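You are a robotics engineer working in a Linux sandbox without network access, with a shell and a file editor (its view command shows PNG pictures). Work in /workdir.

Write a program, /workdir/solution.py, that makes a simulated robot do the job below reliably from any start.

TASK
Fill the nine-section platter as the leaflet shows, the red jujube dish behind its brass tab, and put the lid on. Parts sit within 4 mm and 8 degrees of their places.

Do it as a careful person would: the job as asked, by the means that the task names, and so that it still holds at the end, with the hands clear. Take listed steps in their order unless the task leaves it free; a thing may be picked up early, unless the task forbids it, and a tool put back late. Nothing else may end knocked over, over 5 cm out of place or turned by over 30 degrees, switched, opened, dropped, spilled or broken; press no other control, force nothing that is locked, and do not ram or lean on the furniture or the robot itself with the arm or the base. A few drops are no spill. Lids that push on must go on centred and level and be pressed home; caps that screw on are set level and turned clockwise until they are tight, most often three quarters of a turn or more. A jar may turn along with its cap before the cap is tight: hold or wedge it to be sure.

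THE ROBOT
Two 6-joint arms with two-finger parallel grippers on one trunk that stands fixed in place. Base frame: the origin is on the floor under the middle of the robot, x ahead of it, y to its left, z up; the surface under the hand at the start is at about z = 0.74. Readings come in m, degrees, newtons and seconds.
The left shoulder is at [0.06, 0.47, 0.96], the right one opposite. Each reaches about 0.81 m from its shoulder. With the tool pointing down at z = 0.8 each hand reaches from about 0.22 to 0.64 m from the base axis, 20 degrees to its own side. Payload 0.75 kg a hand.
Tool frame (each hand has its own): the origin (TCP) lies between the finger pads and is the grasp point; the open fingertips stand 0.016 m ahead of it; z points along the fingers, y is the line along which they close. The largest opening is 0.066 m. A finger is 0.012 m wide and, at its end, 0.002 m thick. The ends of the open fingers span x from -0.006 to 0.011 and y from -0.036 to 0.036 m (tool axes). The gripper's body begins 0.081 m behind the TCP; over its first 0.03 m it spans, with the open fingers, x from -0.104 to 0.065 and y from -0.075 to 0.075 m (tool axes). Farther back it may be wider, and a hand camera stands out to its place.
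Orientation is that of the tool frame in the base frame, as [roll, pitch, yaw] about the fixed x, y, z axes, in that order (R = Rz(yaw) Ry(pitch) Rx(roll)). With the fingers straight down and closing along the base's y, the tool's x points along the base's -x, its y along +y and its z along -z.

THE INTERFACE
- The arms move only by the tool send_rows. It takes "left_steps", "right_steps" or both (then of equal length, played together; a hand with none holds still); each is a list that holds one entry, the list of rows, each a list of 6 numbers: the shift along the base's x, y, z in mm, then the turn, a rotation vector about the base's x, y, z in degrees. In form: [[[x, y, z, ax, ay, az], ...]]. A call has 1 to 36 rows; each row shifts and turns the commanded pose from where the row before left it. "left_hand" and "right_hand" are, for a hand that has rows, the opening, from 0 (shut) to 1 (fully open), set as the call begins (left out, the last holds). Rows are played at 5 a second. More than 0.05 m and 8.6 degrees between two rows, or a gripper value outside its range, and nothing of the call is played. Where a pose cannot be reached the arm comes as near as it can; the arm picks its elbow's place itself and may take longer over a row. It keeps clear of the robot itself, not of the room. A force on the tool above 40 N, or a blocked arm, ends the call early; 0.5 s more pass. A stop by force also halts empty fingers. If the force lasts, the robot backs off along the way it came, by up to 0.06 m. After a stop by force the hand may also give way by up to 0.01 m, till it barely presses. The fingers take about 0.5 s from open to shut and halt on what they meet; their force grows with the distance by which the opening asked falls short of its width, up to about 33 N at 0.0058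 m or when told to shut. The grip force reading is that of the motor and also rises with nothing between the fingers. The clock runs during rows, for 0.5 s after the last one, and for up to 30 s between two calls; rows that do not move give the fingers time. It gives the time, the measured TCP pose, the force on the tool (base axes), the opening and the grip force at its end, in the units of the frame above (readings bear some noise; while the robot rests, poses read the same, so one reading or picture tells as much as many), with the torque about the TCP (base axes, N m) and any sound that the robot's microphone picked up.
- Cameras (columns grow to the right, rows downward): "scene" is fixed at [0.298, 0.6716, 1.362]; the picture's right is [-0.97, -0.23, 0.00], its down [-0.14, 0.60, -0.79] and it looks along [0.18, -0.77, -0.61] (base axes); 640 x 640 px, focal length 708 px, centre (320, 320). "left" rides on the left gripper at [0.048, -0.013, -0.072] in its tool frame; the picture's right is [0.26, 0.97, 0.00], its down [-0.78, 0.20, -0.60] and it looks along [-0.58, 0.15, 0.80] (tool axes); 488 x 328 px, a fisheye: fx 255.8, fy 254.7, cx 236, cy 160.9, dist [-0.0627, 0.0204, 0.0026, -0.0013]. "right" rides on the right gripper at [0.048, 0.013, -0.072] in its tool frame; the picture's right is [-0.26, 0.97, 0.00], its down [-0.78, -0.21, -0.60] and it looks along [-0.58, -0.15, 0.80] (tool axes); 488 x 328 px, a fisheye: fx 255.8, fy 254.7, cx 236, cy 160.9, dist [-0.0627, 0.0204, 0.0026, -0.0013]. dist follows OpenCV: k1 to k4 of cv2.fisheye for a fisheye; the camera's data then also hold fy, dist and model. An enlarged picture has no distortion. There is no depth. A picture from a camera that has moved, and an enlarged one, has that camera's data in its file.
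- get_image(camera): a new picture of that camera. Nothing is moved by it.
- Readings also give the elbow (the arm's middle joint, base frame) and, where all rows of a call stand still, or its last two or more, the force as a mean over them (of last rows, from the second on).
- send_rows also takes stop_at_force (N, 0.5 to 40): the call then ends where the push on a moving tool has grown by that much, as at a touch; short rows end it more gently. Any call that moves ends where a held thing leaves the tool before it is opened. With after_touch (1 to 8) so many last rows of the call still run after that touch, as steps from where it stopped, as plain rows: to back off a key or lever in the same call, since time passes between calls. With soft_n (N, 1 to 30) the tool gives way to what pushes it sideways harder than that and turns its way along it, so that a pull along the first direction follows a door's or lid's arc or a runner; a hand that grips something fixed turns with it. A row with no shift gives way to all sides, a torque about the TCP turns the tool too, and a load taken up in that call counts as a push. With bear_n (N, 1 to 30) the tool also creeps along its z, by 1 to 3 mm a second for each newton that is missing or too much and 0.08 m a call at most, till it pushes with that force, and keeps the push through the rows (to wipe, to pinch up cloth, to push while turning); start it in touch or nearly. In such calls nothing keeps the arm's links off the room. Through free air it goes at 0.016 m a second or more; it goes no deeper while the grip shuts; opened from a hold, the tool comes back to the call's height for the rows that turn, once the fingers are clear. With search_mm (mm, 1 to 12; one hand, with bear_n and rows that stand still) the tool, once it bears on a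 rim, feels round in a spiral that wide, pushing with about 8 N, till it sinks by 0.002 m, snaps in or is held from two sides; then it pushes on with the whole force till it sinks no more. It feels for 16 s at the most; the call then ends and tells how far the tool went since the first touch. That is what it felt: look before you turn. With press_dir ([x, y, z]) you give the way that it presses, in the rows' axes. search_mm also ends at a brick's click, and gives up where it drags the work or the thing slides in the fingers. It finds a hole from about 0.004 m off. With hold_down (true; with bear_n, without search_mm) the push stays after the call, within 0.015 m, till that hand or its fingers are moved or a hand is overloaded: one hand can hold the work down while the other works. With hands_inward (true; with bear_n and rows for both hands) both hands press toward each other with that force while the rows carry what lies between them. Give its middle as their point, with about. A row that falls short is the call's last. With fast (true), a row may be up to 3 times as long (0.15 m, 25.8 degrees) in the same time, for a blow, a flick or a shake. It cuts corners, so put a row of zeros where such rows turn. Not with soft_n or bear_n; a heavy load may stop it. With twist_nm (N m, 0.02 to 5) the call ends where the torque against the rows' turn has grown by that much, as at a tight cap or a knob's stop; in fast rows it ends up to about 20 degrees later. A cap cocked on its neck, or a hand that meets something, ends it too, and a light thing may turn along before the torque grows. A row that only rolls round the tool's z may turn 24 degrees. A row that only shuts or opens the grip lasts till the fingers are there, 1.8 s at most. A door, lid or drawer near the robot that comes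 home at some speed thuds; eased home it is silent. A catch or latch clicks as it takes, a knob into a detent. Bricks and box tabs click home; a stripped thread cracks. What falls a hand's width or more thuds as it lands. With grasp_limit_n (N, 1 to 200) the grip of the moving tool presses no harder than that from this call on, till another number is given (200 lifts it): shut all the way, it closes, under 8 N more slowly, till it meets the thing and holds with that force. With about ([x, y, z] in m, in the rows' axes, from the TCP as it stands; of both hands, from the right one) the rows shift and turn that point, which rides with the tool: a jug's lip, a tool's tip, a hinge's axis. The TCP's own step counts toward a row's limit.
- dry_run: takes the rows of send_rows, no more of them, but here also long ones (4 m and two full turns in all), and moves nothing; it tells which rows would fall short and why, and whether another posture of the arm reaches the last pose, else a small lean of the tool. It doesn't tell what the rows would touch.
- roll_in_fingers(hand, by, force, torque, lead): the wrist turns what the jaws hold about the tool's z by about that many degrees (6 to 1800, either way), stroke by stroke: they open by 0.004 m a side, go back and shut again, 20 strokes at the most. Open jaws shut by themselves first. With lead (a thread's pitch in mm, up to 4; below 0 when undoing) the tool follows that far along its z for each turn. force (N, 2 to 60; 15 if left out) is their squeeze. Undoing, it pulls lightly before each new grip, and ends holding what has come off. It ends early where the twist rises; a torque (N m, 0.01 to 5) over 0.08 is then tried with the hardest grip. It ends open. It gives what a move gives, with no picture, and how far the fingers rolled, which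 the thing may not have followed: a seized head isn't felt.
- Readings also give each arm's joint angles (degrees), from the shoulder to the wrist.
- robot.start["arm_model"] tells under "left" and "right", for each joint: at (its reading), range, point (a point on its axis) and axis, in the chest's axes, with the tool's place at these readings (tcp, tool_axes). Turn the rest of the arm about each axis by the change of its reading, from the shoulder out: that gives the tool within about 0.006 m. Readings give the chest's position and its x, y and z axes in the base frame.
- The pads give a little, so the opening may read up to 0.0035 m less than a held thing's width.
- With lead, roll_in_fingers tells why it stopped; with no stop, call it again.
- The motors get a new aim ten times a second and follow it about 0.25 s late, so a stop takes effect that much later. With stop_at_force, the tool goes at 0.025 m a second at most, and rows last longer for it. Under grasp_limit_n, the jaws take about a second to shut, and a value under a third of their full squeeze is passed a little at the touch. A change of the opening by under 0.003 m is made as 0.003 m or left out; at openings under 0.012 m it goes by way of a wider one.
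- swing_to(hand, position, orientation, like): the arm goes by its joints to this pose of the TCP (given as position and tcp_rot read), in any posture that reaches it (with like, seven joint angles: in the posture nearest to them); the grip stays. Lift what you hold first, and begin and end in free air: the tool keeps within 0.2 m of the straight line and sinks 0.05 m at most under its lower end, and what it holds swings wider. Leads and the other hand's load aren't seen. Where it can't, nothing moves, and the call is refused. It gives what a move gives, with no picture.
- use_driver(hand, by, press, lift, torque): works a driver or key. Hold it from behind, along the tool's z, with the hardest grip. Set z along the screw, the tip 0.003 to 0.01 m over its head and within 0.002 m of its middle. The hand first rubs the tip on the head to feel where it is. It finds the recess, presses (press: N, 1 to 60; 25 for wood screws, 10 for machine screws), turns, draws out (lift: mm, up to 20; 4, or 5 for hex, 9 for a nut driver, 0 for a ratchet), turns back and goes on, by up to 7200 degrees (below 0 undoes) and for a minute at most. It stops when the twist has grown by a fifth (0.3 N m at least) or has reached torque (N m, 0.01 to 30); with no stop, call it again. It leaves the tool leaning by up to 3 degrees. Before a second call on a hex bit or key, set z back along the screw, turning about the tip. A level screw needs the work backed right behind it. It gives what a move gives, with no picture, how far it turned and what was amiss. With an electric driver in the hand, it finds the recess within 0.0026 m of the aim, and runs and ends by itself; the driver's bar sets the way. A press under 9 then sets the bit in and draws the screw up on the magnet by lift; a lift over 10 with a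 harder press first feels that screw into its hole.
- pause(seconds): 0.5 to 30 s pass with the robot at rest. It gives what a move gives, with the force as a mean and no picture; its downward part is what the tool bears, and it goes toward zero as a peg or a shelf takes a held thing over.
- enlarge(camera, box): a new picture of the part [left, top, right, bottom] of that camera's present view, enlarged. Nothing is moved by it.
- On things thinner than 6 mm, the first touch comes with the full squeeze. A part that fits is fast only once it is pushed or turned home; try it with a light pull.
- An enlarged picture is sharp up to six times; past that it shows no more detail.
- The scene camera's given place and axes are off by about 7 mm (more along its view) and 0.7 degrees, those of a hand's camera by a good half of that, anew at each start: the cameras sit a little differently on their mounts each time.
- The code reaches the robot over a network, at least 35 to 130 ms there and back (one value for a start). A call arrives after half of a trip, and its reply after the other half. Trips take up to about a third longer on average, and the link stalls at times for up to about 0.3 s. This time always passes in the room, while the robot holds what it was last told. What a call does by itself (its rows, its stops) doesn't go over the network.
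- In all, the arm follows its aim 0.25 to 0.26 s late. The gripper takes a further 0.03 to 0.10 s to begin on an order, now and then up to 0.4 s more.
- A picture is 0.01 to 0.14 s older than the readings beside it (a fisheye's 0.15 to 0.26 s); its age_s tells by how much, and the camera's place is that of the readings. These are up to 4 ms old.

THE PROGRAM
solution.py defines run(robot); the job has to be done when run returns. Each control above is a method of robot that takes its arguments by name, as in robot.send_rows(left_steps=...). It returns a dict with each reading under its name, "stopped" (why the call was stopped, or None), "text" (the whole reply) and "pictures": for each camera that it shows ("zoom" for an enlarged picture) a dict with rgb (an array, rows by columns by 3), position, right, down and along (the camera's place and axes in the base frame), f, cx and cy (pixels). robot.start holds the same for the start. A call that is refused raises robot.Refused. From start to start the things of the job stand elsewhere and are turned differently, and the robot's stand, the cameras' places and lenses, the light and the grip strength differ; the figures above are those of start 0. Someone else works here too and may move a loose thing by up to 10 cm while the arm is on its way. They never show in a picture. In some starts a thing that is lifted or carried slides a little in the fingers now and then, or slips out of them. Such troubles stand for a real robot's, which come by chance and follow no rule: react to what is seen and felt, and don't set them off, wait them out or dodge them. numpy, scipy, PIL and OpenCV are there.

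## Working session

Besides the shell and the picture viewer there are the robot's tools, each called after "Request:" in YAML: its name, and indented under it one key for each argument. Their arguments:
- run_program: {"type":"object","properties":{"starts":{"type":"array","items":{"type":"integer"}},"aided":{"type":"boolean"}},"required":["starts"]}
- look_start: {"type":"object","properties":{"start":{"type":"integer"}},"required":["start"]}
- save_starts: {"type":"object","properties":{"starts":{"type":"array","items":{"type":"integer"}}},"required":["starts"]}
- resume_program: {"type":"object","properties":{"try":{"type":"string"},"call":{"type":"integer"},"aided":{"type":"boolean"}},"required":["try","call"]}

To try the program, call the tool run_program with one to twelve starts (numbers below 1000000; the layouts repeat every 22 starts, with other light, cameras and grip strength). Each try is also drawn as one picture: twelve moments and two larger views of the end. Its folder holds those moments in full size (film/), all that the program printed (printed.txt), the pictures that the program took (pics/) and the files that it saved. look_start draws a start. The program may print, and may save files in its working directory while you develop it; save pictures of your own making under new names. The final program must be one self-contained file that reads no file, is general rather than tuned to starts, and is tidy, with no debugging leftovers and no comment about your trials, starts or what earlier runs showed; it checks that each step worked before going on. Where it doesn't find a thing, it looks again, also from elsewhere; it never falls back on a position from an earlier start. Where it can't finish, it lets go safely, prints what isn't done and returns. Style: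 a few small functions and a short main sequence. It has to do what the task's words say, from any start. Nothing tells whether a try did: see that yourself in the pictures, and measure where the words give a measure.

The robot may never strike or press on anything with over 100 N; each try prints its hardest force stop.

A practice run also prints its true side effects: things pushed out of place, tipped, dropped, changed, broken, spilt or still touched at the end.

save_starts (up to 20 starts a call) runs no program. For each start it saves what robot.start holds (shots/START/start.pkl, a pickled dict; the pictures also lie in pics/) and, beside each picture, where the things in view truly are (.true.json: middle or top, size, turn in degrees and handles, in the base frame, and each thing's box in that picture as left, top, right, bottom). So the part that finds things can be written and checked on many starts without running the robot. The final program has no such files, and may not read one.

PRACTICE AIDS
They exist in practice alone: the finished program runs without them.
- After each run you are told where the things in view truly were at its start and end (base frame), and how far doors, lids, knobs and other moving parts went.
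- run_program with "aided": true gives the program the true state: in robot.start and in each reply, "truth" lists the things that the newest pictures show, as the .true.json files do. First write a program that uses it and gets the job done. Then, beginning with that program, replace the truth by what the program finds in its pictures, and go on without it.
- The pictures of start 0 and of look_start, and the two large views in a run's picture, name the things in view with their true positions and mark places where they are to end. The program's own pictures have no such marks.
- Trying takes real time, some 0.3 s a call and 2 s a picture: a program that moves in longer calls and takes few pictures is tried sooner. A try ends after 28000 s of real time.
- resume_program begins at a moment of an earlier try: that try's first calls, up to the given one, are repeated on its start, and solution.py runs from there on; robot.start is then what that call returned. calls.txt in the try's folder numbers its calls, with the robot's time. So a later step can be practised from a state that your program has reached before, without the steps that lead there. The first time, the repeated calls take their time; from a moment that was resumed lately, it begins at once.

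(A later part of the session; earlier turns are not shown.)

```bash
cd /workdir/dev; ls -la; cat build.sh; wc -l p*.py dbg.py; cat p1_base.py
```

```text
total 385960
drwxr-xr-x 2 agent agent      4096 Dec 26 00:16 .
drwxr-xr-x 7 agent agent      4096 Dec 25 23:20 ..
-rw-r--r-- 1 agent agent       381 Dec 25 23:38 G.json
-rw-r--r-- 1 agent agent   2534390 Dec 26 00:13 a.png
-rw-r--r-- 1 agent agent   2298829 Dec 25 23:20 b.png
-rwxr-xr-x 1 agent agent       230 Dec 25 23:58 build.sh
-rw-r--r-- 1 agent agent      2473 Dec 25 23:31 common.py
-rw-r--r-- 1 agent agent     38111 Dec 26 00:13 core.py
-rw-r--r-- 1 agent agent      4191 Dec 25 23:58 dbg.py
-rw-r--r-- 1 agent agent      9524 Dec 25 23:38 eng.py
-rw-r--r-- 1 agent agent 371919779 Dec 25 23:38 fits.pkl
-rw-r--r-- 1 agent agent      1395 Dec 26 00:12 fr.py
-rw-r--r-- 1 agent agent      1922 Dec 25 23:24 geo1.py
-rw-r--r-- 1 agent agent      1175 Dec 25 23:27 kin.py
-rw-r--r-- 1 agent agent   2430128 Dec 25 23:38 lidtop.npy
-rw-r--r-- 1 agent agent   3902549 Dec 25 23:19 m_a.png
-rw-r--r-- 1 agent agent   4013432 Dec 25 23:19 m_b.png
-rw-r--r-- 1 agent agent   3980249 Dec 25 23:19 m_c.png
-rw-r--r-- 1 agent agent   3891312 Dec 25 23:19 m_d.png
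-rw-r--r-- 1 agent agent       371 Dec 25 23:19 mont.py
-rw-r--r-- 1 agent agent      1196 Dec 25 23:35 mount.pkl
-rw-r--r-- 1 agent agent      6700 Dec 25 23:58 p1_base.py
-rw-r--r-- 1 agent agent      6771 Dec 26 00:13 p2_arm.py
-rw-r--r-- 1 agent agent      9131 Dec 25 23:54 p3_view.py
-rw-r--r-- 1 agent agent      9111 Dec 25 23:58 p4_scene.py
-rw-r--r-- 1 agent agent      6398 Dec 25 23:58 p5_job.py
-rw-r--r-- 1 agent agent      1357 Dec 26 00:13 show.py
-rw-r--r-- 1 agent agent       336 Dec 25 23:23 t1.py
-rw-r--r-- 1 agent agent      1656 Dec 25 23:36 t10.py
-rw-r--r-- 1 agent agent      2204 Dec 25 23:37 t11.py
-rw-r--r-- 1 agent agent       472 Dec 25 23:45 t12.py
-rw-r--r-- 1 agent agent      2345 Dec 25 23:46 t13.py
-rw-r--r-- 1 agent agent      1088 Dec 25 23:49 t14.py
-rw-r--r-- 1 agent agent      1434 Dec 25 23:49 t15.py
-rw-r--r-- 1 agent agent      1725 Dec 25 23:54 t16.py
-rw-r--r-- 1 agent agent      1570 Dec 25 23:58 t17.py
-rw-r--r-- 1 agent agent       897 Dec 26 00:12 t18.py
-rw-r--r-- 1 agent agent       952 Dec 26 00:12 t19.py
-rw-r--r-- 1 agent agent       891 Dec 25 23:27 t2.py
-rw-r--r-- 1 agent agent      1398 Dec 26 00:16 t20.py
-rw-r--r-- 1 agent agent       508 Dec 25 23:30 t3.py
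-rw-r--r-- 1 agent agent       880 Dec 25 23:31 t4.py
-rw-r--r-- 1 agent agent      2374 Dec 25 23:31 t5.py
-rw-r--r-- 1 agent agent       641 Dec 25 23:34 t6.py
-rw-r--r-- 1 agent agent       351 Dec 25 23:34 t7.py
-rw-r--r-- 1 agent agent      2448 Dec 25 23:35 t8.py
-rw-r--r-- 1 agent agent      1316 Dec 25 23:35 t9.py
#!/bin/bash
cd /workdir/dev; cat p1_base.py p2_arm.py p3_view.py p4_scene.py p5_job.py > core.py
if [ "$1" = final ]; then cp core.py ../solution.py; else cat core.py dbg.py > ../solution.py; fi
cd ..; python -c "import solution"
  164 p1_base.py
  125 p2_arm.py
  154 p3_view.py
  179 p4_scene.py
  145 p5_job.py
   61 dbg.py
  828 total
"""Fills the nine-section platter as its leaflet shows and puts the lid on.

The hand cameras find the parts by fitting edge models to their pictures, and the same fits
calibrate the arms. The platter is drawn within reach of both hands, filled, covered and slid back.
Lengths are in mm. Poses are 4 x 4 matrices; a small change of pose is a shift and a rotation vector.
"""
import cv2
import numpy as np
from numpy.linalg import inv, norm
from scipy.optimize import linear_sum_assignment
from scipy.spatial import ConvexHull
from scipy.spatial.transform import Rotation

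TABLE, TRAY, FLOOR, SHOULDER = 740.0, 747.0, 8.8, 22.2
# The leaflet's wedge dishes, anticlockwise from the tab: log red/green, log blue/green, log brightness.
WEDGES = {
    "jujube": (0.92, -0.13, -1.0), "pine nut": (0.07, -0.28, -0.3), "pumpkin seed": (-0.23, -0.62, -0.7),
    "persimmon": (0.55, -0.66, -0.6), "black bean": (0.03, -0.02, -1.3), "ginkgo": (0.11, -0.98, -0.3),
    "sweet potato": (0.36, 0.44, -0.6), "chestnut": (0.42, -0.38, -1.2)}
COLOURS = {**WEDGES, "rice sweet": (0.25, 0.02, -0.1)}
STEPS = ("persimmon", "pumpkin seed", "pine nut", "jujube",
         "chestnut", "sweet potato", "ginkgo", "black bean", "rice sweet")


class Trouble(Exception):
    """A step did not work out."""


# ---------------------------------------------------------------- geometry

def pose(at=(0, 0, 0), yaw=0.0, pitch=0.0):
    return frame(Rotation.from_euler("ZY", [yaw, pitch], degrees=True).as_matrix(), at)


def frame(axes, at):
    result = np.tile(np.eye(4), np.shape(axes)[:-2] + (1, 1))
    result[..., :3, :3], result[..., :3, 3] = axes, at
    return result


def nudged(start, change):
    return frame(Rotation.from_rotvec(change[3:]).as_matrix() @ start[:3, :3], start[:3, 3] + change[:3])


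def difference(end, start):
    return np.r_[end[:3, 3] - start[:3, 3], Rotation.from_matrix(end[:3, :3] @ start[:3, :3].T).as_rotvec()]


def raised(start, height):
    return pose((0, 0, height)) @ start


def carried(by, points):
    return points @ np.swapaxes(by[..., :3, :3], -1, -2) + by[..., None, :3, 3]


def spread(across, up, tilt, turn):
    return np.r_[across, across, up, np.radians([tilt, tilt, turn])]


def grid(*axes):
    return np.stack(np.meshgrid(*axes, indexing="ij"), -1).reshape(-1, len(axes))


def span(limit, step):
    return np.linspace(-limit, limit, 2 * int(np.ceil(limit / step)) + 1)


# ---------------------------------------------------------------- the parts

def polygon(apothem, z, sides=8):
    angles = (np.arange(sides) + 0.5) * 2 * np.pi / sides
    radius = apothem / np.cos(np.pi / sides)
    return np.c_[radius * np.cos(angles), radius * np.sin(angles), np.full(sides, z)]


def trapezium(inset, z):
    x, y = 29.4 - inset, 23.5 - inset / np.cos(np.pi / 8)
    flare = x * np.tan(np.pi / 8)
    return np.array([[x, -y - flare, z], [x, y + flare, z], [-x, y - flare, z], [-x, flare - y, z]])


def loops(*rings):
    return [edge for ring in rings for edge in zip(ring, np.roll(ring, -1, 0))]


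def solid(*rings):
    return np.unique(ConvexHull(np.vstack(rings)).equations.round(6), axis=0)


class Shape:
    """Edges and convex solids of a part. Its origin is the middle of its foot; x points outward."""

    def __init__(self, edges, solids, symmetry, rests_at, filling=None):
        self.edges, self.solids, self.symmetry, self.rests_at = np.array(edges), solids, symmetry, rests_at
        self.radius = norm(self.edges[..., :2], axis=-1).max()
        self.height = self.edges[..., 2].max()
        self.filling = filling


def dish_shape(outline, height, symmetry):
    foot, rim = outline(0, 4.6), outline(0, height)
    filling = np.vstack([(rim + share * (np.roll(rim, 1, 0) - rim)) * [scale, scale, 1]
                         for share, scale in grid(np.arange(0, 1, 0.1), np.linspace(0.2, 0.95, 8))])
    edges = loops(foot, rim, outline(2.2, height)) + list(zip(foot, rim))
    return Shape(edges, [solid(foot, rim)], symmetry, TRAY, filling)


def platter_shape():
    outside = [polygon(104, 0), polygon(104, SHOULDER)]
    lip = [polygon(97.8, SHOULDER), polygon(97.8, 30.5), polygon(95.4, 34), polygon(94.5, 34), polygon(94.3, FLOOR)]
    middle = [polygon(apothem, z) for apothem in (30.1, 32.5) for z in (FLOOR, 18.6)]
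    tab = np.array([[104, -21.6, 14.5], [120, -21.6, 14.5], [120, 21.6, 14.5], [104, 21.6, 14.5]])
    edges = loops(*outside, *lip, *middle, tab) + list(zip(*outside))
    solids = [solid(polygon(104, 0), polygon(104, FLOOR)), solid(tab, tab - [0, 0, 2.5])]
    for k in range(8):
        rib = [carried(pose(yaw=22.5 + 45 * k), grid([35.2, 102], [-1.3, 1.3], [z])) for z in (FLOOR, 18.6)]
        edges += [ring[[side, side + 2]] for ring in rib for side in (0, 1)]
        solids += [solid(*rib)] + [solid(*[ring[[k - 1, k]] for ring in wall])
                                   for wall in (lip, middle, outside + [lip[0], lip[-1]])]
    return Shape(edges, solids, 1, TABLE)


def lid_shape():
    rings = [polygon(104, 0), polygon(104, 45.7), polygon(96.9, 53)]
    knob = polygon(13.7, 78, 16)
    return Shape(loops(*rings, knob) + list(zip(*rings[:2])), [solid(*rings), solid(knob, knob - [0, 0, 12])], 8, TABLE)


WEDGE = dish_shape(trapezium, 40, 1)
RICE = dish_shape(lambda inset, z: polygon(29 - inset, z), 56, 8)
PLATTER, LID = platter_shape(), lid_shape()
FINGER = np.array([[9.7, -1, 13.3], [0.25, -1, 13.3], [9.7, 0.9, 13.3], [15, 12.1, -12.7], [-12.4, 2.3, -22.7],
                   [20, 20, -30], [21, 33, -43], [-19, 4, -50], [-19, 4, -70], [19, 40, -60], [-19, 40, -70]])
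GRIPPER = np.vstack([grid([62], [-30, 0, 30], [-63]), grid([-25, 25], [-75, -40, 40, 75], [-81]),
                     grid([-65, -104], [-45, 0, 45], [-81]), grid([-135], [-45, 0, 45], [-120])])
FINGERTIPS = grid([5], [-36, 36], [13])


def fingers(opening):
    return [(FINGER + [0, opening / 2, 0]) * [1, side, 1] for side in (1, -1)]


def clearance(points, obstacles):
    """The least distance of each set of points from the table, the robot's stand and the obstacles."""
    x, y, z = np.moveaxis(points, -1, 0)
    gaps = [z - TABLE, np.maximum(x - 177, z - 831)]
    for thing in obstacles:
        at, shape = thing.pose[:3, 3], thing.shape
        gaps.append(np.maximum(np.hypot(x - at[0], y - at[1]) - shape.radius, z - at[2] - shape.height))
    return np.min(gaps, (0, -1))


class Thing:
    """A part on the table. Its pose is None while it is not known where it is."""

    def __init__(self, shape, name=None):
        self.shape, self.name, self.pose, self.colours = shape, name, None, []

    def correct(self, change):
        if self.pose is not None:
            self.pose = nudged(self.pose, change)
```

```bash
cd /workdir/dev; cat p2_arm.py
```

```text
# ---------------------------------------------------------------- an arm

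class Arm:
    """Moves in true poses: it allows for the joints' friction and for the errors of their readings."""

    def __init__(self, robot, side):
        self.robot, self.side, self.sign = robot, side, 1 if side == "left" else -1
        model = robot.start["arm_model"][side]
        points = 1000 * (np.array(model["point"] + [model["tcp"]]) + robot.start["chest position"])[[1, 3, 5, 7]]
        self.shoulder, self.links = points[0], norm(np.diff(points, axis=0), axis=1)
        self.offsets, self.drift = np.zeros(6), np.zeros(6)
        self.mount = self.lens = self.held = self.grip = None
        self.read(robot.start)
        self.aim, self.slack = self.joints, np.zeros(6)

    def read(self, reply):
        turn = Rotation.from_euler("xyz", reply[self.side + "_tcp_rot"], degrees=True)
        self.joints = self.inverse(frame(turn.as_matrix(), 1000 * np.array(reply[self.side + "_position"])))
        self.opening = 1000 * reply[self.side + "_grip_width"]

    def forward(self, joints):
        waist, upper, elbow = np.moveaxis(joints[..., :3], -1, 0)
        links = [Rotation.from_euler("ZY", np.stack([waist, slope + np.pi / 2], -1)) for slope in (upper, upper + elbow)]
        links.append(links[1] * Rotation.from_euler("ZYZ", joints[..., 3:]))
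        at = self.shoulder + sum(link.apply([0, 0, length]) for link, length in zip(links, self.links))
        return frame(links[2].as_matrix(), at)

    def inverse(self, tools):
        upper, fore, hand = self.links
        wrist = tools[..., :3, 3] - hand * tools[..., :3, 2] - self.shoulder
        reach = np.minimum(norm(wrist, axis=-1), upper + fore - 2)
        waist = np.arctan2(wrist[..., 1], wrist[..., 0])
        elbow = np.arccos((reach ** 2 - upper ** 2 - fore ** 2) / (2 * upper * fore))
        slope = (-np.arctan2(wrist[..., 2], norm(wrist[..., :2], axis=-1))
                 - np.arctan2(fore * np.sin(elbow), upper + fore * np.cos(elbow)))
        forearm = Rotation.from_euler("ZY", np.stack([waist, slope + elbow + np.pi / 2], -1))
        turns = (forearm.inv() * Rotation.from_matrix(tools[..., :3, :3])).as_euler("ZYZ")
        return np.concatenate([np.stack([waist, slope, elbow], -1), turns], -1)

    def tool(self, change=np.zeros(12)):
        return nudged(self.forward(self.joints + self.offsets + change[:6]), self.drift + change[6:])

    def camera(self, change=np.zeros(12)):
        return self.tool(change) @ self.lens

    def correct(self, change):
        self.offsets, self.drift = self.offsets + change[:6], self.drift + change[6:]

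    def strain(self, tools, obstacles):
        """How awkward each tool pose is; infinite beyond reach or where the gripper would touch something."""
        flat = tools.reshape(-1, 4, 4)
        _, _, elbow, forearm, wrist, roll = np.degrees(self.inverse(flat) - self.offsets).T
        margins = np.c_[(elbow - 28) / 20, (wrist - 15) / 20, (118 - wrist) / 10,
                        (130 - abs(forearm)) / 40, (168 - abs(roll)) / 25]
        within = margins.min(1) > 0
        body = (clearance(carried(flat[within], GRIPPER), obstacles) - 8) / 20
        tips = clearance(carried(flat[within], FINGERTIPS), obstacles) / 8
        lean = np.degrees(np.arccos(np.clip(-flat[within, 2, 2], -1, 1)))
        lacking = np.maximum(1 - np.c_[margins[within], body, tips.clip(0)], 0)
        cost = np.full(len(flat), np.inf)
        cost[within] = np.where(body > 0, 2 * (lacking ** 2).sum(1) + (lean / 25) ** 2, np.inf)
        return cost.reshape(tools.shape[:-2])

    def friction(self, joints):
        """The angle by which each joint trails its command."""
        reach = self.links[0] * np.cos(joints[1]) + self.links[1] * np.cos(joints[1] + joints[2])
        return np.radians([0.15, 0.22 + reach / 610, 0.40, 0.17, 0.26, 0.09])

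    def line(self, start, goal, pace):
        """Joint angles that take the fingers straight to the goal, about pace mm apart."""
        end = self.inverse(nudged(goal, -self.drift)) - self.offsets
        a, b = self.forward(np.array([start, end]))[:, :3, 3]
        count = int(max(norm(b - a), 4 * np.degrees(abs(end - start).max())) / pace) + 1
        share = np.linspace(0, 1, count + 1)[1:, None]
        tools = self.forward(start + (end - start) * share)
        tools[:, :3, 3] = a + (b - a) * share
        return list(self.inverse(tools))

    def move(self, *goals, pace=24):
        path, rows = [self.joints, self.joints], []
        for goal in goals:
            path += self.line(path[-1], goal, pace)
        for before, now, after in zip(path, path[1:], path[2:] + path[-1:]):
            slack = np.clip(self.slack + (after - now) / np.radians(0.03), -1, 1)
            aim = self.aim + now - before + self.friction(now) * slack - self.friction(before) * self.slack
            row = difference(self.forward(aim), self.forward(self.aim)) * np.repeat([1, 180 / np.pi], 3)
            parts = int(max(norm(row[:3]) / 48, norm(row[3:]) / 8.4)) + 1
            rows += [(row / parts).tolist()] * parts
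            self.aim, self.slack = aim, slack
        self.send(rows + [[0] * 6] * 2)

    def settle(self, goal, within=0.7, pace=6):
        for _ in range(4):
            self.move(goal, pace=pace)
            if norm(difference(goal, self.tool()) * np.repeat([1, 50], 3)) < within:
                return

    def travel(self, goal, height):
        """Goes up to the height, across, and down to the goal."""
        self.move(*[raised(end, max(height - end[2, 3], 0)) for end in (self.tool(), goal)], goal)

    def hand(self, opening):
        self.send([[0] * 6] * 5, **{self.side + "_hand": opening})

    def send(self, rows, **options):
        for first in range(0, len(rows), 36):
            reply = self.robot.send_rows(**{self.side + "_steps": [rows[first:first + 36]]}, **options)
            self.read(reply)
            if reply["stopped"]:
                self.aim, self.slack = self.joints, np.zeros(6)
                raise Trouble(f"the {self.side} arm stopped: {reply['stopped']}")

    def picture(self):
        """A picture from the hand's camera; the first also finds where the camera sits by the fingers."""
        picture = self.robot.enlarge(camera=self.side, box=[72, 0, 400, 328])["pictures"]["zoom"]
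        axes = Rotation.from_matrix(np.c_[picture["right"], picture["down"], picture["along"]]).as_matrix()
        told = frame(axes, 1000 * np.array(picture["position"]))
        view = View(picture)
        if self.mount is None:
            self.mount = inv(self.forward(self.joints)) @ told
            self.lens = view.place_by_fingers(self.mount, self.opening)
        view.hide_fingers(self.lens, self.opening)
        return view
```

```bash
cd /workdir/dev; cat p3_view.py
```

```text
# ---------------------------------------------------------------- a picture

def hidden(points, eye, bodies):
    """Which points lie behind one of the bodies, given as (shape, pose)."""
    result = np.zeros(len(points), bool)
    for shape, at in bodies:
        starts = carried(inv(at), points)
        rays = carried(inv(at), eye[None]) - starts
        for planes in shape.solids:
            slope = rays @ planes[:, :3].T + 1e-9
            cross = -(starts @ planes[:, :3].T + planes[:, 3] + 0.3) / slope
            result |= np.where(slope < 0, cross, 0).max(1).clip(0) < np.where(slope > 0, cross, 1).min(1).clip(max=1)
    return result


class View:
    """A picture and the ways to compare it with edge models. camera is set by whoever knows the pose."""

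    def __init__(self, picture):
        rgb = picture["rgb"].astype(np.float32)
        self.f, self.centre, self.size = picture["f"], np.array([picture["cx"], picture["cy"]]) - 0.5, len(rgb)
        self.image = cv2.GaussianBlur(rgb, (0, 0), 0.6)
        self.gain = 1 / (cv2.GaussianBlur(rgb.mean(2), (0, 0), 8) + 15)
        self.free = np.pad(np.ones((self.size - 34, self.size - 8), np.float32), ((4, 30), (4, 4)))
        self.camera = self.lines = None

    def local(self, points):
        return (points - self.camera[:3, 3]) @ self.camera[:3, :3]

    def pixels(self, points):
        local = self.local(points)
        return self.centre + self.f * local[..., :2] / np.maximum(local[..., 2:], 1)

    @staticmethod
    def sample(image, pixels):
        at = pixels.clip(-9999, 9999).astype(np.float32).reshape(len(pixels), -1, 2)
        return cv2.remap(image, at, None, cv2.INTER_LINEAR).reshape(pixels.shape[:-1] + image.shape[2:])

    def hide_fingers(self, lens, opening):
        self.camera = lens
        for finger in fingers(opening):
            outline = cv2.convexHull(self.pixels(finger).astype(np.int32))
            cv2.fillConvexPoly(self.free, outline, 0)
            cv2.polylines(self.free, [outline], True, 0, 10)
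        self.lines = self.line_maps()

    def line_maps(self, count=12):
        """For each direction, how much the picture shows an edge of that direction near each pixel."""
        across, down = (cv2.Sobel(self.image, cv2.CV_32F, *order) / 8 for order in ((1, 0), (0, 1)))
        y, x = np.mgrid[-6:7, -6:7]
        maps = []
        for angle in np.arange(count) * np.pi / count:
            cos, sin = float(np.cos(angle)), float(np.sin(angle))
            kernel = np.exp(-0.5 * ((x * cos + y * sin) / 0.6) ** 2 - 0.5 * ((y * cos - x * sin) / 3) ** 2)
            maps.append(norm(cv2.filter2D(across * cos + down * sin, -1, kernel / kernel.sum()), axis=2) * self.gain)
        maps = np.maximum(maps - np.roll(maps, count // 2, 0), 0)
        maps = [cv2.GaussianBlur(cv2.dilate(m / (m + 0.06), np.ones((3, 3))), (0, 0), 2) for m in maps]
        return np.array([(m - 0.7 * cv2.GaussianBlur(m, (0, 0), 12)) * self.free for m in maps])

    def pieces(self, edges, bodies=(), length=10):
        """Middles and vectors of short pieces of the edges that no body hides."""
        counts = (norm(np.diff(self.pixels(edges), axis=1)[:, 0], axis=1) / length).clip(1, 25).astype(int)
        which = np.repeat(np.arange(len(edges)), counts)
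        runs = (edges[which, 1] - edges[which, 0]) / counts[which, None]
        points = edges[which, 0] + runs * (np.concatenate([np.arange(n) for n in counts])[:, None] + 0.5)
        shown = ~hidden(points, self.camera[:3, 3], bodies)
        return points[shown], runs[shown]

    def shows(self, points):
        return self.sample(self.free, self.pixels(points)) > 0.99 if len(points) else np.zeros(0, bool)

    def contrast(self, points, runs, offsets):
        """Edge strength across each piece at the offsets, and the offset per change of its position."""
        along = self.pixels(points + runs / 2) - self.pixels(points - runs / 2)
        normals = along[:, ::-1] * [-1, 1] / (norm(along, axis=1, keepdims=True) + 1e-9)
        at = self.pixels(points)[:, None] + normals[:, None] * offsets[:, None]
        colours = np.mean([self.sample(self.image, at + share * along[:, None]) for share in span(0.4, 0.2)], 0)
        colours = cv2.sepFilter2D(colours, -1, cv2.getGaussianKernel(9, 0.4 / (offsets[1] - offsets[0])), np.ones(1))
        strength = norm(np.gradient(colours, offsets, axis=1), axis=2) * self.sample(self.gain * self.free, at)
        local = self.local(points)
        slopes = np.c_[normals, -(normals * local[:, :2]).sum(1) / local[:, 2]] * self.f / local[:, 2:]
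        return strength, slopes @ self.camera[:3, :3].T

    def place_by_fingers(self, mount, opening):
        """The camera's pose in the tool frame at which the fingers' edges fit the picture."""
        self.camera = mount.copy()
        edges = np.vstack([finger[[[0, 1], [2, 3], [1, 4]]] for finger in fingers(opening)])
        for limit, step in ((16, 1.5), (4, 0.5), (1.5, 0.15)):
            strength, slopes = self.contrast(*self.pieces(edges, length=6), span(70, 0.5))
            strength = cv2.sepFilter2D(strength.clip(max=0.2), -1, cv2.getGaussianKernel(21, 3 * step), np.ones(1))
            shifts = grid(*[span(limit, step)] * 3)
            columns = np.round(140 - 2 * shifts @ slopes.T).clip(0, 280).astype(int)
            self.camera[:3, 3] += shifts[strength[np.arange(len(slopes)), columns].mean(1).argmax()]
        return self.camera

    def search(self, shape, guess, others, reach, turn):
        """The score and pose of the best match within reach mm and turn degrees of the guess."""
        points, runs = self.pieces(carried(guess, shape.edges), others + [(shape, guess)], 14)
        step = 3 * norm(guess[:3, 3] + [0, 0, shape.height] - self.camera[:3, 3]) / self.f
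        shifts = grid(span(reach, step), span(reach, step), [0])
        moved = (shifts @ self.camera[:3, :3]).astype(np.float32)
        best = (-np.inf, guess)
        for yaw in span(turn, np.degrees(step / shape.radius)) if len(points) else []:
            turned = nudged(guess, np.r_[0, 0, 0, 0, 0, np.radians(yaw)])
            a, b = carried(turned @ inv(guess), np.array([points, points + 0.1 * runs]))
            along = self.pixels(b) - self.pixels(a)
            way = np.round(np.arctan2(along[:, 0], -along[:, 1]) * len(self.lines) / np.pi).astype(int) % len(self.lines)
            x, y, z = self.local(a).astype(np.float32).T[:, None] + moved.T[:, :, None]
            column, row = ((u * (self.f / np.maximum(z, 1)) + float(middle + 0.5)).clip(0, self.size - 1).astype(int)
                           for u, middle in zip((x, y), self.centre))
            scores = self.lines[way, row, column].mean(1)
            if scores.max() > best[0]:
                best = (scores.max(), pose(shifts[scores.argmax()]) @ turned)
        return best

    def fit(self, shape, believed, start, others, covariance):
        """Fits camera and part to the edges. Gives their change, the information gained,
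        the share of edges found, and how many were looked for."""
        camera, prior = self.camera, inv(covariance)
        change = np.r_[np.zeros(6), difference(start, believed)]
        information, weights = np.zeros((12, 12)), np.zeros(1)
        for blur in (5, 3, 2, 1.4, 1):
            self.camera, at = nudged(camera, change[:6]), nudged(believed, change[6:])
            points, runs = self.pieces(carried(at, shape.edges), others + [(shape, at)])
            shown = self.shows(points)
            if shown.sum() < 8:
                weights = np.zeros(1)
                break
            points, offsets = points[shown], span(3 * blur + 2, 0.5 if blur > 2 else 0.25)
            strength, slopes = self.contrast(points, runs[shown], offsets)
            peaks = strength * (strength >= np.roll(strength, 1, 1)) * (strength > np.roll(strength, -1, 1))
            peaks = 3 * peaks ** 2 / (peaks ** 2 + 0.05 ** 2) * np.sqrt(peaks / (peaks + 0.15))
            rates = np.c_[-slopes, np.cross(slopes, points - self.camera[:3, 3]), slopes, np.cross(points - at[:3, 3], slopes)]
            step = np.zeros(12)
            for _ in range(8):
                pull = peaks * np.exp(-0.5 * ((offsets - (rates @ step)[:, None]) / blur) ** 2)
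                weights = pull.sum(1) / (pull.sum(1) + 0.5)
                found = pull @ offsets / (pull.sum(1) + 1e-9)
                weighted = rates.T * weights / (2 * blur ** 2)
                information = weighted @ rates
                step = np.linalg.solve(information + prior, weighted @ found - prior @ change)
            change = change + step
        self.camera = camera
        return change, information, np.mean(weights > 0.5), len(weights)

    def colour(self, points):
        """The mean colour of the points in the terms of WEDGES, or None where most are out of view."""
        shown = self.shows(points)
        if shown.mean() < 0.5:
            return None
        red, green, blue = self.sample(self.image, self.pixels(points[shown])).mean(0) + 1
        return np.log([red / green, blue / green, (red + green + blue) / np.percentile(self.image.sum(2), 80)])
```

```bash
cd /workdir/dev; cat p4_scene.py
```

```text
# ---------------------------------------------------------------- what is where

def colour_gap(colour, name):
    """How unlike the named dish a colour is; glare and shade may make it paler or deeper."""
    wanted = np.array(COLOURS[name]) * np.linspace([0.6, 0.6, 1], [1.3, 1.3, 1], 8)
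    return norm((colour - wanted) * [1, 1, 0.2], axis=1).min()


class Scene:
    """The parts' poses and the arms' errors, estimated together by a Kalman filter."""

    def __init__(self, robot):
        self.arms = [Arm(robot, side) for side in ("right", "left")]
        self.platter, self.lid = Thing(PLATTER, "platter"), Thing(LID, "lid")
        self.wedges = [Thing(WEDGE, name) for name in WEDGES]
        self.things = [self.platter, self.lid, Thing(RICE, "rice sweet")] + self.wedges
        self.index = dict(zip(self.arms + self.things, np.split(np.arange(90), [12, *range(24, 90, 6)])))
        self.covariance = np.zeros((90, 90))
        for arm in self.arms:
            self.doubt(self.index[arm][:6], np.radians([1, 1.2, 1.8, 2, 2.5, 4]))

    def named(self, name):
        return next(thing for thing in self.things if thing.name == name)

    def known(self, but=None):
        return [thing for thing in self.things if thing.pose is not None and thing is not but]

    def bodies(self, but):
        return [(thing.shape, thing.pose) for thing in self.known(but)]

    def doubt(self, index, deviations):
        self.covariance[index], self.covariance[:, index] = 0, 0
        self.covariance[index, index] = deviations ** 2

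    def put(self, thing, at, deviations):
        thing.pose = at
        self.doubt(self.index[thing], deviations)

    def link(self, arm, thing):
        """How the camera's and the thing's pose follow from the estimated values."""
        link = np.zeros((12, 90))
        link[:6, self.index[arm]] = np.transpose([difference(arm.camera(d), arm.camera()) for d in 1e-4 * np.eye(12)]) / 1e-4
        link[6:, self.index[thing]] = np.eye(6)
        return link

    def confirm(self, arm, view, thing, start):
        """Fits the thing from the starting pose, and learns from the fit if the picture bears it out."""
        link = self.link(arm, thing)
        prior = link @ self.covariance @ link.T
        change, information, share, count = view.fit(thing.shape, thing.pose, start, self.bodies(thing), prior)
        if share < 0.8 or count < 15:
            return False
        if thing.shape.filling is not None:
            colour = view.colour(carried(start, thing.shape.filling))
            names = WEDGES if thing.shape is WEDGE and not thing.colours else [thing.name]
            if colour is None or min(colour_gap(colour, name) for name in names) > 0.2:
                return False
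            thing.colours.append(colour)
        gain = self.covariance @ link.T @ inv(prior)
        self.covariance -= gain @ (prior - inv(inv(prior) + information)) @ gain.T
        for part, index in self.index.items():
            part.correct(gain[index] @ change)
        view.camera = arm.camera()
        return True

    def track(self, arm, view, thing):
        """Looks for a known thing near where it should be."""
        corners = carried(thing.pose, thing.shape.edges[:, 0])
        if view.shows(corners).mean() < 0.25 or norm(view.local(corners), axis=1).min() > 380:
            return False
        lever = np.cross(np.eye(3), thing.pose[:3, 3] - view.camera[:3, 3])
        relative = (np.c_[-np.eye(6), np.eye(6)] + np.pad(-lever.T, ((0, 3), (3, 6)))) @ self.link(arm, thing)
        deviations = np.sqrt(np.diag(relative @ self.covariance @ relative.T))
        _, start = view.search(thing.shape, thing.pose, self.bodies(thing), min(3 * deviations[:2].max() + 3, 40),
                               min(3 * np.degrees(deviations[5]) + 1, 20))
        return self.confirm(arm, view, thing, start)

    def look(self, arm):
        """Takes a picture and brings the things in it up to date. Gives the view and the things seen."""
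        arm.drift = np.zeros(6)
        self.doubt(self.index[arm][6:], spread(1.5, 2, 0.5, 0.3))
        for thing in self.known():
            self.covariance[self.index[thing], self.index[thing]] += spread(0.7, 0.1, 0.05, 0.5) ** 2
        view = arm.picture()
        view.camera = arm.camera()
        holders = [holder for holder in self.arms if holder.held]
        for holder in holders:
            self.put(holder.held, holder.tool() @ holder.grip, spread(2.5, 3, 4, 2))
        seen = [thing for thing in self.known(arm.held) if self.track(arm, view, thing)]
        if arm.held:
            arm.held.pose = arm.tool() @ arm.grip
            seen += [arm.held] * self.track(arm, view, arm.held)
        for holder in holders:
            if holder.held in seen:
                holder.grip = inv(holder.tool()) @ holder.held.pose
        return view, seen

    def discover(self, arm, view, shape):
        """Searches the whole picture for the missing things of this shape."""
        cells = grid(np.arange(230, 720, 60), np.arange(-600, 601, 60), [shape.rests_at])
        cells = cells[view.shows(cells + [0, 0, shape.height]) & (norm(view.local(cells), axis=1) < 450)]
        yaws = range(0, 360 if shape is WEDGE else 45, 15)
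        matches = [max((view.search(shape, pose(cell, yaw), [], 32, 7.5) for yaw in yaws), key=lambda m: m[0])
                   for cell in cells]
        for score, at in sorted(matches, key=lambda m: -m[0]):
            thing = next((thing for thing in self.things if thing.shape is shape and thing.pose is None), None)
            if thing is None or score < (0.3 if shape.rests_at == TRAY else 0.18):
                break
            taken = any(norm(other.pose[:2, 3] - at[:2, 3]) < other.shape.radius for other in self.known())
            if taken or view.shows(carried(at, shape.edges[:, 0])).mean() < 0.7:
                continue
            if shape is PLATTER:
                at = facing_tab(view, at)
            loose = shape.rests_at == TRAY
            self.put(thing, at, spread(30, 4 if loose else 0.3, 1.5 if loose else 0.1, 20))
            if not self.confirm(arm, view, thing, at):
                thing.pose = None

    def name_wedges(self):
        found = [wedge for wedge in self.wedges if wedge.colours]
        gaps = [[colour_gap(np.median(wedge.colours, 0), name) for name in WEDGES] for wedge in found]
        names = [list(WEDGES)[k] for k in linear_sum_assignment(np.reshape(gaps, (-1, 8)))[1]]
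        names += [name for name in WEDGES if name not in names]
        for wedge, name in zip(found + [wedge for wedge in self.wedges if wedge not in found], names):
            wedge.name = name

    def survey(self, near=(520, -40)):
        """Looks over the table, from near the given place first, until every thing is found."""
        for place in sorted(OUTLOOKS, key=lambda place: norm(np.subtract(place, near))):
            if len(self.known()) == len(self.things):
                break
            arm = self.use(self.arms[place[1] > 0])
            arm.travel(pose((place[0] - 65, place[1], 990), 0, 165), 900)
            view, _ = self.look(arm)
            for shape in (PLATTER, LID, RICE, WEDGE):
                if any(thing.shape is shape and thing.pose is None for thing in self.things):
                    self.discover(arm, view, shape)
                if self.platter.pose is None:
                    break
        self.name_wedges()

    def use(self, arm):
        """Gets the other arm out of this one's way."""
        for other in self.arms:
            if other is not arm and other.sign * other.tool()[1, 3] < 330:
                park(other)
        return arm

    def seats(self, thing):
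        """The poses in which the thing is in its place."""
        if thing.shape is WEDGE:
            return [pose(yaw=45 * list(WEDGES).index(thing.name)) @ pose((63.3, 0, FLOOR))]
        return [pose((0, 0, SHOULDER if thing is self.lid else FLOOR), 45 * k) for k in range(8)]

    def seated(self, thing):
        errors = [difference(thing.pose, self.platter.pose @ seat) for seat in self.seats(thing)]
        error = min(errors, key=lambda e: abs(e[5]))
        return norm(error[:2]) < 3.2 and abs(error[2]) < 2.5 and norm(error[3:5]) < 0.06 and abs(error[5]) < 0.12


def facing_tab(view, at):
    """Turns the platter's pose so that x points to the brass tab and the white flower behind it."""
    marks = np.vstack([grid(span(12, 3) + 66, span(12, 3), [FLOOR]), grid([109, 112, 115], span(18, 3), [14.5])])

    def brightness(turned):
        points = carried(turned, marks)
        points = points[view.shows(points) & (np.arange(len(marks)) < 81)]
        return view.sample(view.image, view.pixels(points))[:, 1].mean() if len(points) else 0
    return max((at @ pose(yaw=45 * k) for k in range(8)), key=brightness)


def park(arm):
    arm.travel(pose((300, 400 * arm.sign, 960), -20 * arm.sign, 180), 900)


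OUTLOOKS = [(520, -60), (460, -330), (600, -330), (460, 210), (600, 210), (500, 60),
            (330, -100), (330, 200), (330, -400), (600, -150), (600, 380), (480, 400), (520, -500)]
```

```bash
cd /workdir/dev; cat p5_job.py; cat dbg.py; cat show.py
```

```text
# ---------------------------------------------------------------- handling

LEANS = (0, 10, -10, 17, -17, 24, -24, 30, 35, 40)


def grasps(shape, into_platter):
    """Tool poses in a part's frame. They lean only about the line along which the fingers close."""
    if shape is WEDGE:
        holds = [(90, 0), (-90, 0)] + [(0, 2), (180, 2)] * (not into_platter)
    else:
        holds = [(turn, 0) for turn in range(0, 360, 45)]
    depth = 19 if shape is LID else 10 if into_platter else 18
    return np.array([pose((x, 0, shape.height - depth / 2), turn, 180 - lean) @ pose((-5, 0, depth / 2 - 13.3))
                     for turn, x in holds for lean in LEANS])


def free_spots(scene, thing):
    """Poses on the bare table at which a dish can be set down to be taken anew."""
    places = grid([235, 275, 315], np.arange(-300, 301, 30), [TABLE])
    for other in scene.known(thing):
        places = places[norm(places[:, :2] - other.pose[:2, 3], axis=1) > other.shape.radius + thing.shape.radius + 5]
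    return np.array([pose(place, yaw) for place in places for yaw in range(0, 360 // thing.shape.symmetry, 30)])


def plan(scene, thing):
    """The arm, the grasp, and either the seat or a spot on the table for the thing's next move."""
    others, seats = scene.known(thing), np.array(scene.seats(thing))
    fine, rough = grasps(thing.shape, True), grasps(thing.shape, False)
    spots = free_spots(scene, thing)
    seating = {arm: arm.strain(scene.platter.pose @ seats[:, None] @ fine, others) for arm in scene.arms}
    onward = np.min([(arm.strain(spots[:, None] @ fine, others) + seating[arm].min(0)).min(1) for arm in scene.arms], 0)
    options = []
    for arm in scene.arms:
        for holds, targets, later in ((fine, seats, seating[arm]),
                                      (rough, spots, arm.strain(spots[:, None] @ rough, others) + onward[:, None] + 4)):
            costs = arm.strain(thing.pose @ holds, others) + later
            target, hold = np.unravel_index(costs.argmin(), costs.shape)
            options.append((costs.min(), arm, holds[hold], targets[target], targets is seats))
    cost, *best = min(options, key=lambda option: option[0])
    if np.isinf(cost):
        raise Trouble(f"no way to reach the {thing.name}")
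    return best


def approach(arm, goal, stages, watch):
    """Comes down toward goal() by stages (height, tolerance), looking and correcting at each."""
    for height, tolerance in stages:
        for _ in range(4):
            arm.settle(raised(goal(), height), tolerance * 0.6)
            watch()
            if norm(difference(raised(goal(), height), arm.tool()) * [1, 1, 0.4, 30, 30, 40]) < tolerance:
                break


def see(scene, arm, *things):
    _, seen = scene.look(arm)
    for thing in things:
        if thing not in seen:
            raise Trouble(f"the {thing.name} is not where it was")


def pick(scene, arm, thing, grasp):
    depth = thing.shape.height - carried(grasp, FINGERTIPS)[:, 2].min()
    scene.use(arm).travel(raised(thing.pose @ grasp, depth + 40), 880)
    approach(arm, lambda: thing.pose @ grasp, [(depth + 40, 12), (depth + 7, 1.3)], lambda: see(scene, arm, thing))
    arm.settle(thing.pose @ grasp, 1.2)
    arm.hand(0)
    if arm.opening < 15:
        raise Trouble(f"the fingers missed the {thing.name}")
    arm.held, arm.grip = thing, inv(arm.tool()) @ thing.pose
    arm.move(raised(arm.tool(), 25), pace=8)
    if thing is not scene.lid:
        see(scene, arm, thing)


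def place(scene, arm, thing, target, in_platter):
    def goal():
        return (scene.platter.pose @ target if in_platter else target) @ inv(arm.grip)

    eye = next(other for other in scene.arms if (other is arm) != (thing is scene.lid))
    stages = [(50, 2), (29, 1.2), (14, 1.0)] if in_platter else [(15, 4)]
    arm.travel(raised(goal(), stages[0][0]), 830 + arm.tool()[2, 3] - (arm.tool() @ arm.grip)[2, 3])
    if eye is not arm:
        eye.travel(watch_post(scene, eye), 900)
    approach(arm, goal, stages, lambda: see(scene, eye, thing, *[scene.platter] * in_platter))
    arm.move(raised(goal(), -1), pace=4)
    see(scene, eye, thing)
    arm.hand(1)
    arm.held = None
    arm.move(raised(arm.tool(), 35), pace=8)
    scene.put(thing, thing.pose, spread(2, 3, 3, 3))
    see(scene, eye, thing, *[scene.platter] * in_platter)


def watch_post(scene, arm):
    return pose(scene.platter.pose[:3, 3] + [0, 240 * arm.sign, 130], -90 * arm.sign, 145)


def install(scene, name):
    for _ in range(5):
        thing = scene.named(name)
        if scene.seated(thing):
            return
        arm, grasp, target, in_platter = plan(scene, thing)
        pick(scene, arm, thing, grasp)
        place(scene, arm, thing, target, in_platter)


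def slide(scene, goal):
    """Draws the empty platter nearer by its wall, or pushes the covered one away, with two fingertips."""
    platter = scene.platter
    face = min((platter.pose @ pose(yaw=45 * k) for k in range(8)), key=lambda at: at[0, 0])
    shift = np.r_[goal - platter.pose[:2, 3], 0]
    pull = shift[0] < 0
    tips = (76, 0, 19) if pull else (128, 0, 50)
    starts = np.array([face @ pose(tips, 180, 180 - lean) @ pose((-5, 0, -13.3)) for lean in (5, 10, 15, 20, 25, 30)])
    ends = pose(shift + [-8 if pull else 16, 0, 0]) @ starts
    costs = np.array([arm.strain(starts, []) + arm.strain(ends, []) for arm in scene.arms])
    which, k = np.unravel_index(costs.argmin(), costs.shape)
    arm, hold = scene.use(scene.arms[which]), inv(platter.pose) @ starts[k]
    arm.travel(raised(starts[k], 60), 880)
    see(scene, arm, platter)
    arm.hand(0.65)
    arm.settle(platter.pose @ hold, 2)
    arm.move(ends[k], pace=8)
    arm.move(pose((10 if pull else -10, 0, 0)) @ arm.tool(), raised(arm.tool(), 70))
    arm.hand(1)
    for thing in [platter] + [thing for thing in scene.known(platter) if scene.seated(thing)]:
        scene.put(thing, pose(shift) @ thing.pose, spread(7, 0.3, 0.1, 4))
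    see(scene, arm, platter)


def run(robot):
    scene = Scene(robot)
    for arm in scene.arms:
        arm.travel(pose((270, 300 * arm.sign, 860), -80 * arm.sign, 190), 860)
        arm.picture()
    scene.survey()
    home = scene.platter.pose[:2, 3].copy()
    slide(scene, np.array([360, home[1]]))
    for name in STEPS + ("lid",):
        install(scene, name)
    slide(scene, home)
    for arm in scene.arms:
        park(arm)


# ==== development log
import pickle as _pk, time as _time, traceback as _tb
np.set_printoptions(precision=1, suppress=True, linewidth=200)
_LOG, _CALLS, _ST = [], [], {'n': 0, 'pic': -1, 'truth': {}}
def _say(*a): _LOG.append(f"[{_ST['n']} p{_ST['pic']}] " + ' '.join(str(x) for x in a))
def _deg(d): return d * np.repeat([1, 180 / np.pi], 3)
class _Robot:
    def __init__(s, r): s.r, s.start, s.Refused = r, r.start, r.Refused
    def __getattr__(s, k):
        def f(**kw):
            out = getattr(s.r, k)(**kw); _ST['n'] += 1; _ST['pic'] += k == 'enlarge'
            _CALLS.append((k, kw, out))
            if k == 'enlarge' and out.get('truth'): _ST['truth'] = {t['name']: t for t in out['truth']}
            if out.get('stopped'): _say('STOPPED', out['stopped'])
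            for w in ('thud', 'sound', 'click'):
                if k != 'enlarge' and w in out.get('text', ''): _say('SOUND', [l for l in out['text'].split('\n') if w in l]); break
            return out
        return f
def _wrap(owner, name, before=None, after=None):
    f = owner[name] if isinstance(owner, dict) else getattr(owner, name)
    def g(*a, **k):
        if before: before(*a, **k)
        r = f(*a, **k)
        if after: after(r, *a, **k)
        return r
    owner.__setitem__(name, g) if isinstance(owner, dict) else setattr(owner, name, g)
def _true(t):
    x = next((v for k, v in _ST['truth'].items() if (t.name + ' dish' == k or k == {'platter': 'eight-sided platter', 'lid': 'platter lid'}.get(t.name))), None)
    if x is None or t.pose is None: return ''
    c = carried(t.pose, np.array([[8 * (t.shape is PLATTER), 0, t.shape.height / 2]]))[0] - 1000 * np.array(x['centre'])
    p = 360 / t.shape.symmetry; dy = (np.degrees(np.arctan2(t.pose[1, 0], t.pose[0, 0])) - x['yaw'] + 90 + p / 2) % p - p / 2
    return f"err{c}{dy:.0f}" + (f" TILT{x['tilt']}" if x['tilt'] else '')
_SHOTS = []
def _looked(r, sc, arm):
    v, seen = r
    _SHOTS.append((_ST['pic'], v.camera.copy(), [(t.name, t.pose.copy(), t in seen) for t in sc.known()]))
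    _say('look', arm.side, ' '.join(_ST.pop('fits', [])), '|', *[f"{t.name[:4]} {_true(t)}" for t in seen if t is _ST.get('thing') or t is sc.platter])
def _fitted(r, v, shape, *a): _ST['last'] = r
def _confirmed(r, sc, arm, v, t, start): _ST.setdefault('fits', []).append(f"{'' if r else '!'}{t.name[:4]}:{_ST['last'][2]:.2f}/{_ST['last'][3]}")
def _moved(r, arm, *goals, **k): _say('  move', arm.side, 'miss', _deg(difference(arm.tool(), goals[-1])), 'F', np.array(_CALLS[-1][2][arm.side + '_force']), f'w{arm.opening:.1f}')
def _planned(r, sc, t):
    _ST['thing'] = t; g = r[1]
    _say('PLAN', t.name, r[0].side, 'at', t.pose[:3, 3], f"turn {np.degrees(np.arctan2(-g[0,1],g[1,1])):.0f} lean {np.degrees(np.arcsin(g[2,0]*-1)):.0f}", 'seat' if r[3] else f'spot {r[2][:2,3]}')
def _rel(sc, t):
    e = min((difference(t.pose, sc.platter.pose @ s) for s in sc.seats(t)), key=lambda e: abs(e[5])); return _deg(e)
_wrap(Scene, 'look', after=_looked); _wrap(View, 'fit', after=_fitted); _wrap(Scene, 'confirm', after=_confirmed); _wrap(Arm, 'move', after=_moved)
_wrap(Arm, 'hand', after=lambda r, arm, o: _say('  hand', o, f'w{arm.opening:.1f}', _CALLS[-1][2][arm.side + '_grasp_force']))
_wrap(Scene, 'survey', after=lambda r, sc, *a: _say('SURVEY', *_ST.pop('fits', []), *[f"{t.name[:4]}{t.pose[:3,3]}" for t in sc.known()], *[np.degrees(a.offsets) for a in sc.arms]))
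_wrap(globals(), 'plan', after=_planned)
_wrap(globals(), 'pick', after=lambda r, sc, arm, t, g: _say('PICKED', t.name, 'grip', _deg(difference(inv(arm.grip), g))))
_wrap(globals(), 'place', after=lambda r, sc, arm, t, tg, inp: _say('PLACED', t.name, _rel(sc, t) if inp else _deg(difference(t.pose, tg))))
_wrap(globals(), 'slide', after=lambda r, sc, goal: _say('SLID', goal, sc.platter.pose[:3, 3]))
_run = run
def run(robot):
    t0 = _time.process_time()
    try: _run(_Robot(robot))
    except Exception as e: _say('EXC', _tb.format_exc()); print('EXC', repr(e))
    print('calls', _ST['n'], 'pics', _ST['pic'] + 1, 'cpu', round(_time.process_time() - t0))
    open('log.txt', 'w').write('\n'.join(_LOG) + '\n'); _pk.dump((robot.start, _CALLS, _SHOTS), open('log.pkl', 'wb'))
import sys,pickle
sys.path.insert(0,'/workdir/dev')
from core import *
import common
def shape_of(n): return {'platter':PLATTER,'lid':LID,'rice sweet':RICE}.get(n,WEDGE)
def show(run,ids,n=3,scale=1.0,marks=True):
    start,calls,shots=pickle.load(open(f'/workdir/runs/{run}/log.pkl','rb')); P=[c[2]['pictures']['zoom'] for c in calls if c[0]=='enlarge']; sh={s[0]:s for s in shots}; ims=[]
    for i in ids:
        v=View(P[i]); im=cv2.resize((255*(P[i]['rgb']/255.)**0.7).astype(np.uint8),None,fx=scale,fy=scale,interpolation=cv2.INTER_CUBIC)
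        if i in sh and marks:
            v.camera=sh[i][1]; B=[(shape_of(t[0]),t[1]) for t in sh[i][2]]
            for nm,T,ok in sh[i][2]:
                X,d=v.pieces(carried(T,shape_of(nm).edges),B,8); k=v.local(X)[:,2]>5
                for a,b in zip(v.pixels(X[k]-d[k]*.2),v.pixels(X[k]+d[k]*.2)):
                    cv2.line(im,tuple((((a+.5)*scale-.5)*16).astype(int).tolist()),tuple((((b+.5)*scale-.5)*16).astype(int).tolist()),(0,255,255) if ok else (255,0,255),1,cv2.LINE_AA,4)
        cv2.putText(im,str(i),(5,int(480*scale)),0,.6,(255,255,0),2); ims.append(im)
    common.save('a.png',common.grid(ims,n))
if __name__=='__main__': show(sys.argv[1],[int(x) for x in sys.argv[2].split(',')],int(sys.argv[3]) if len(sys.argv)>3 else 3,float(sys.argv[4]) if len(sys.argv)>4 else 1.0,len(sys.argv)<6)
```

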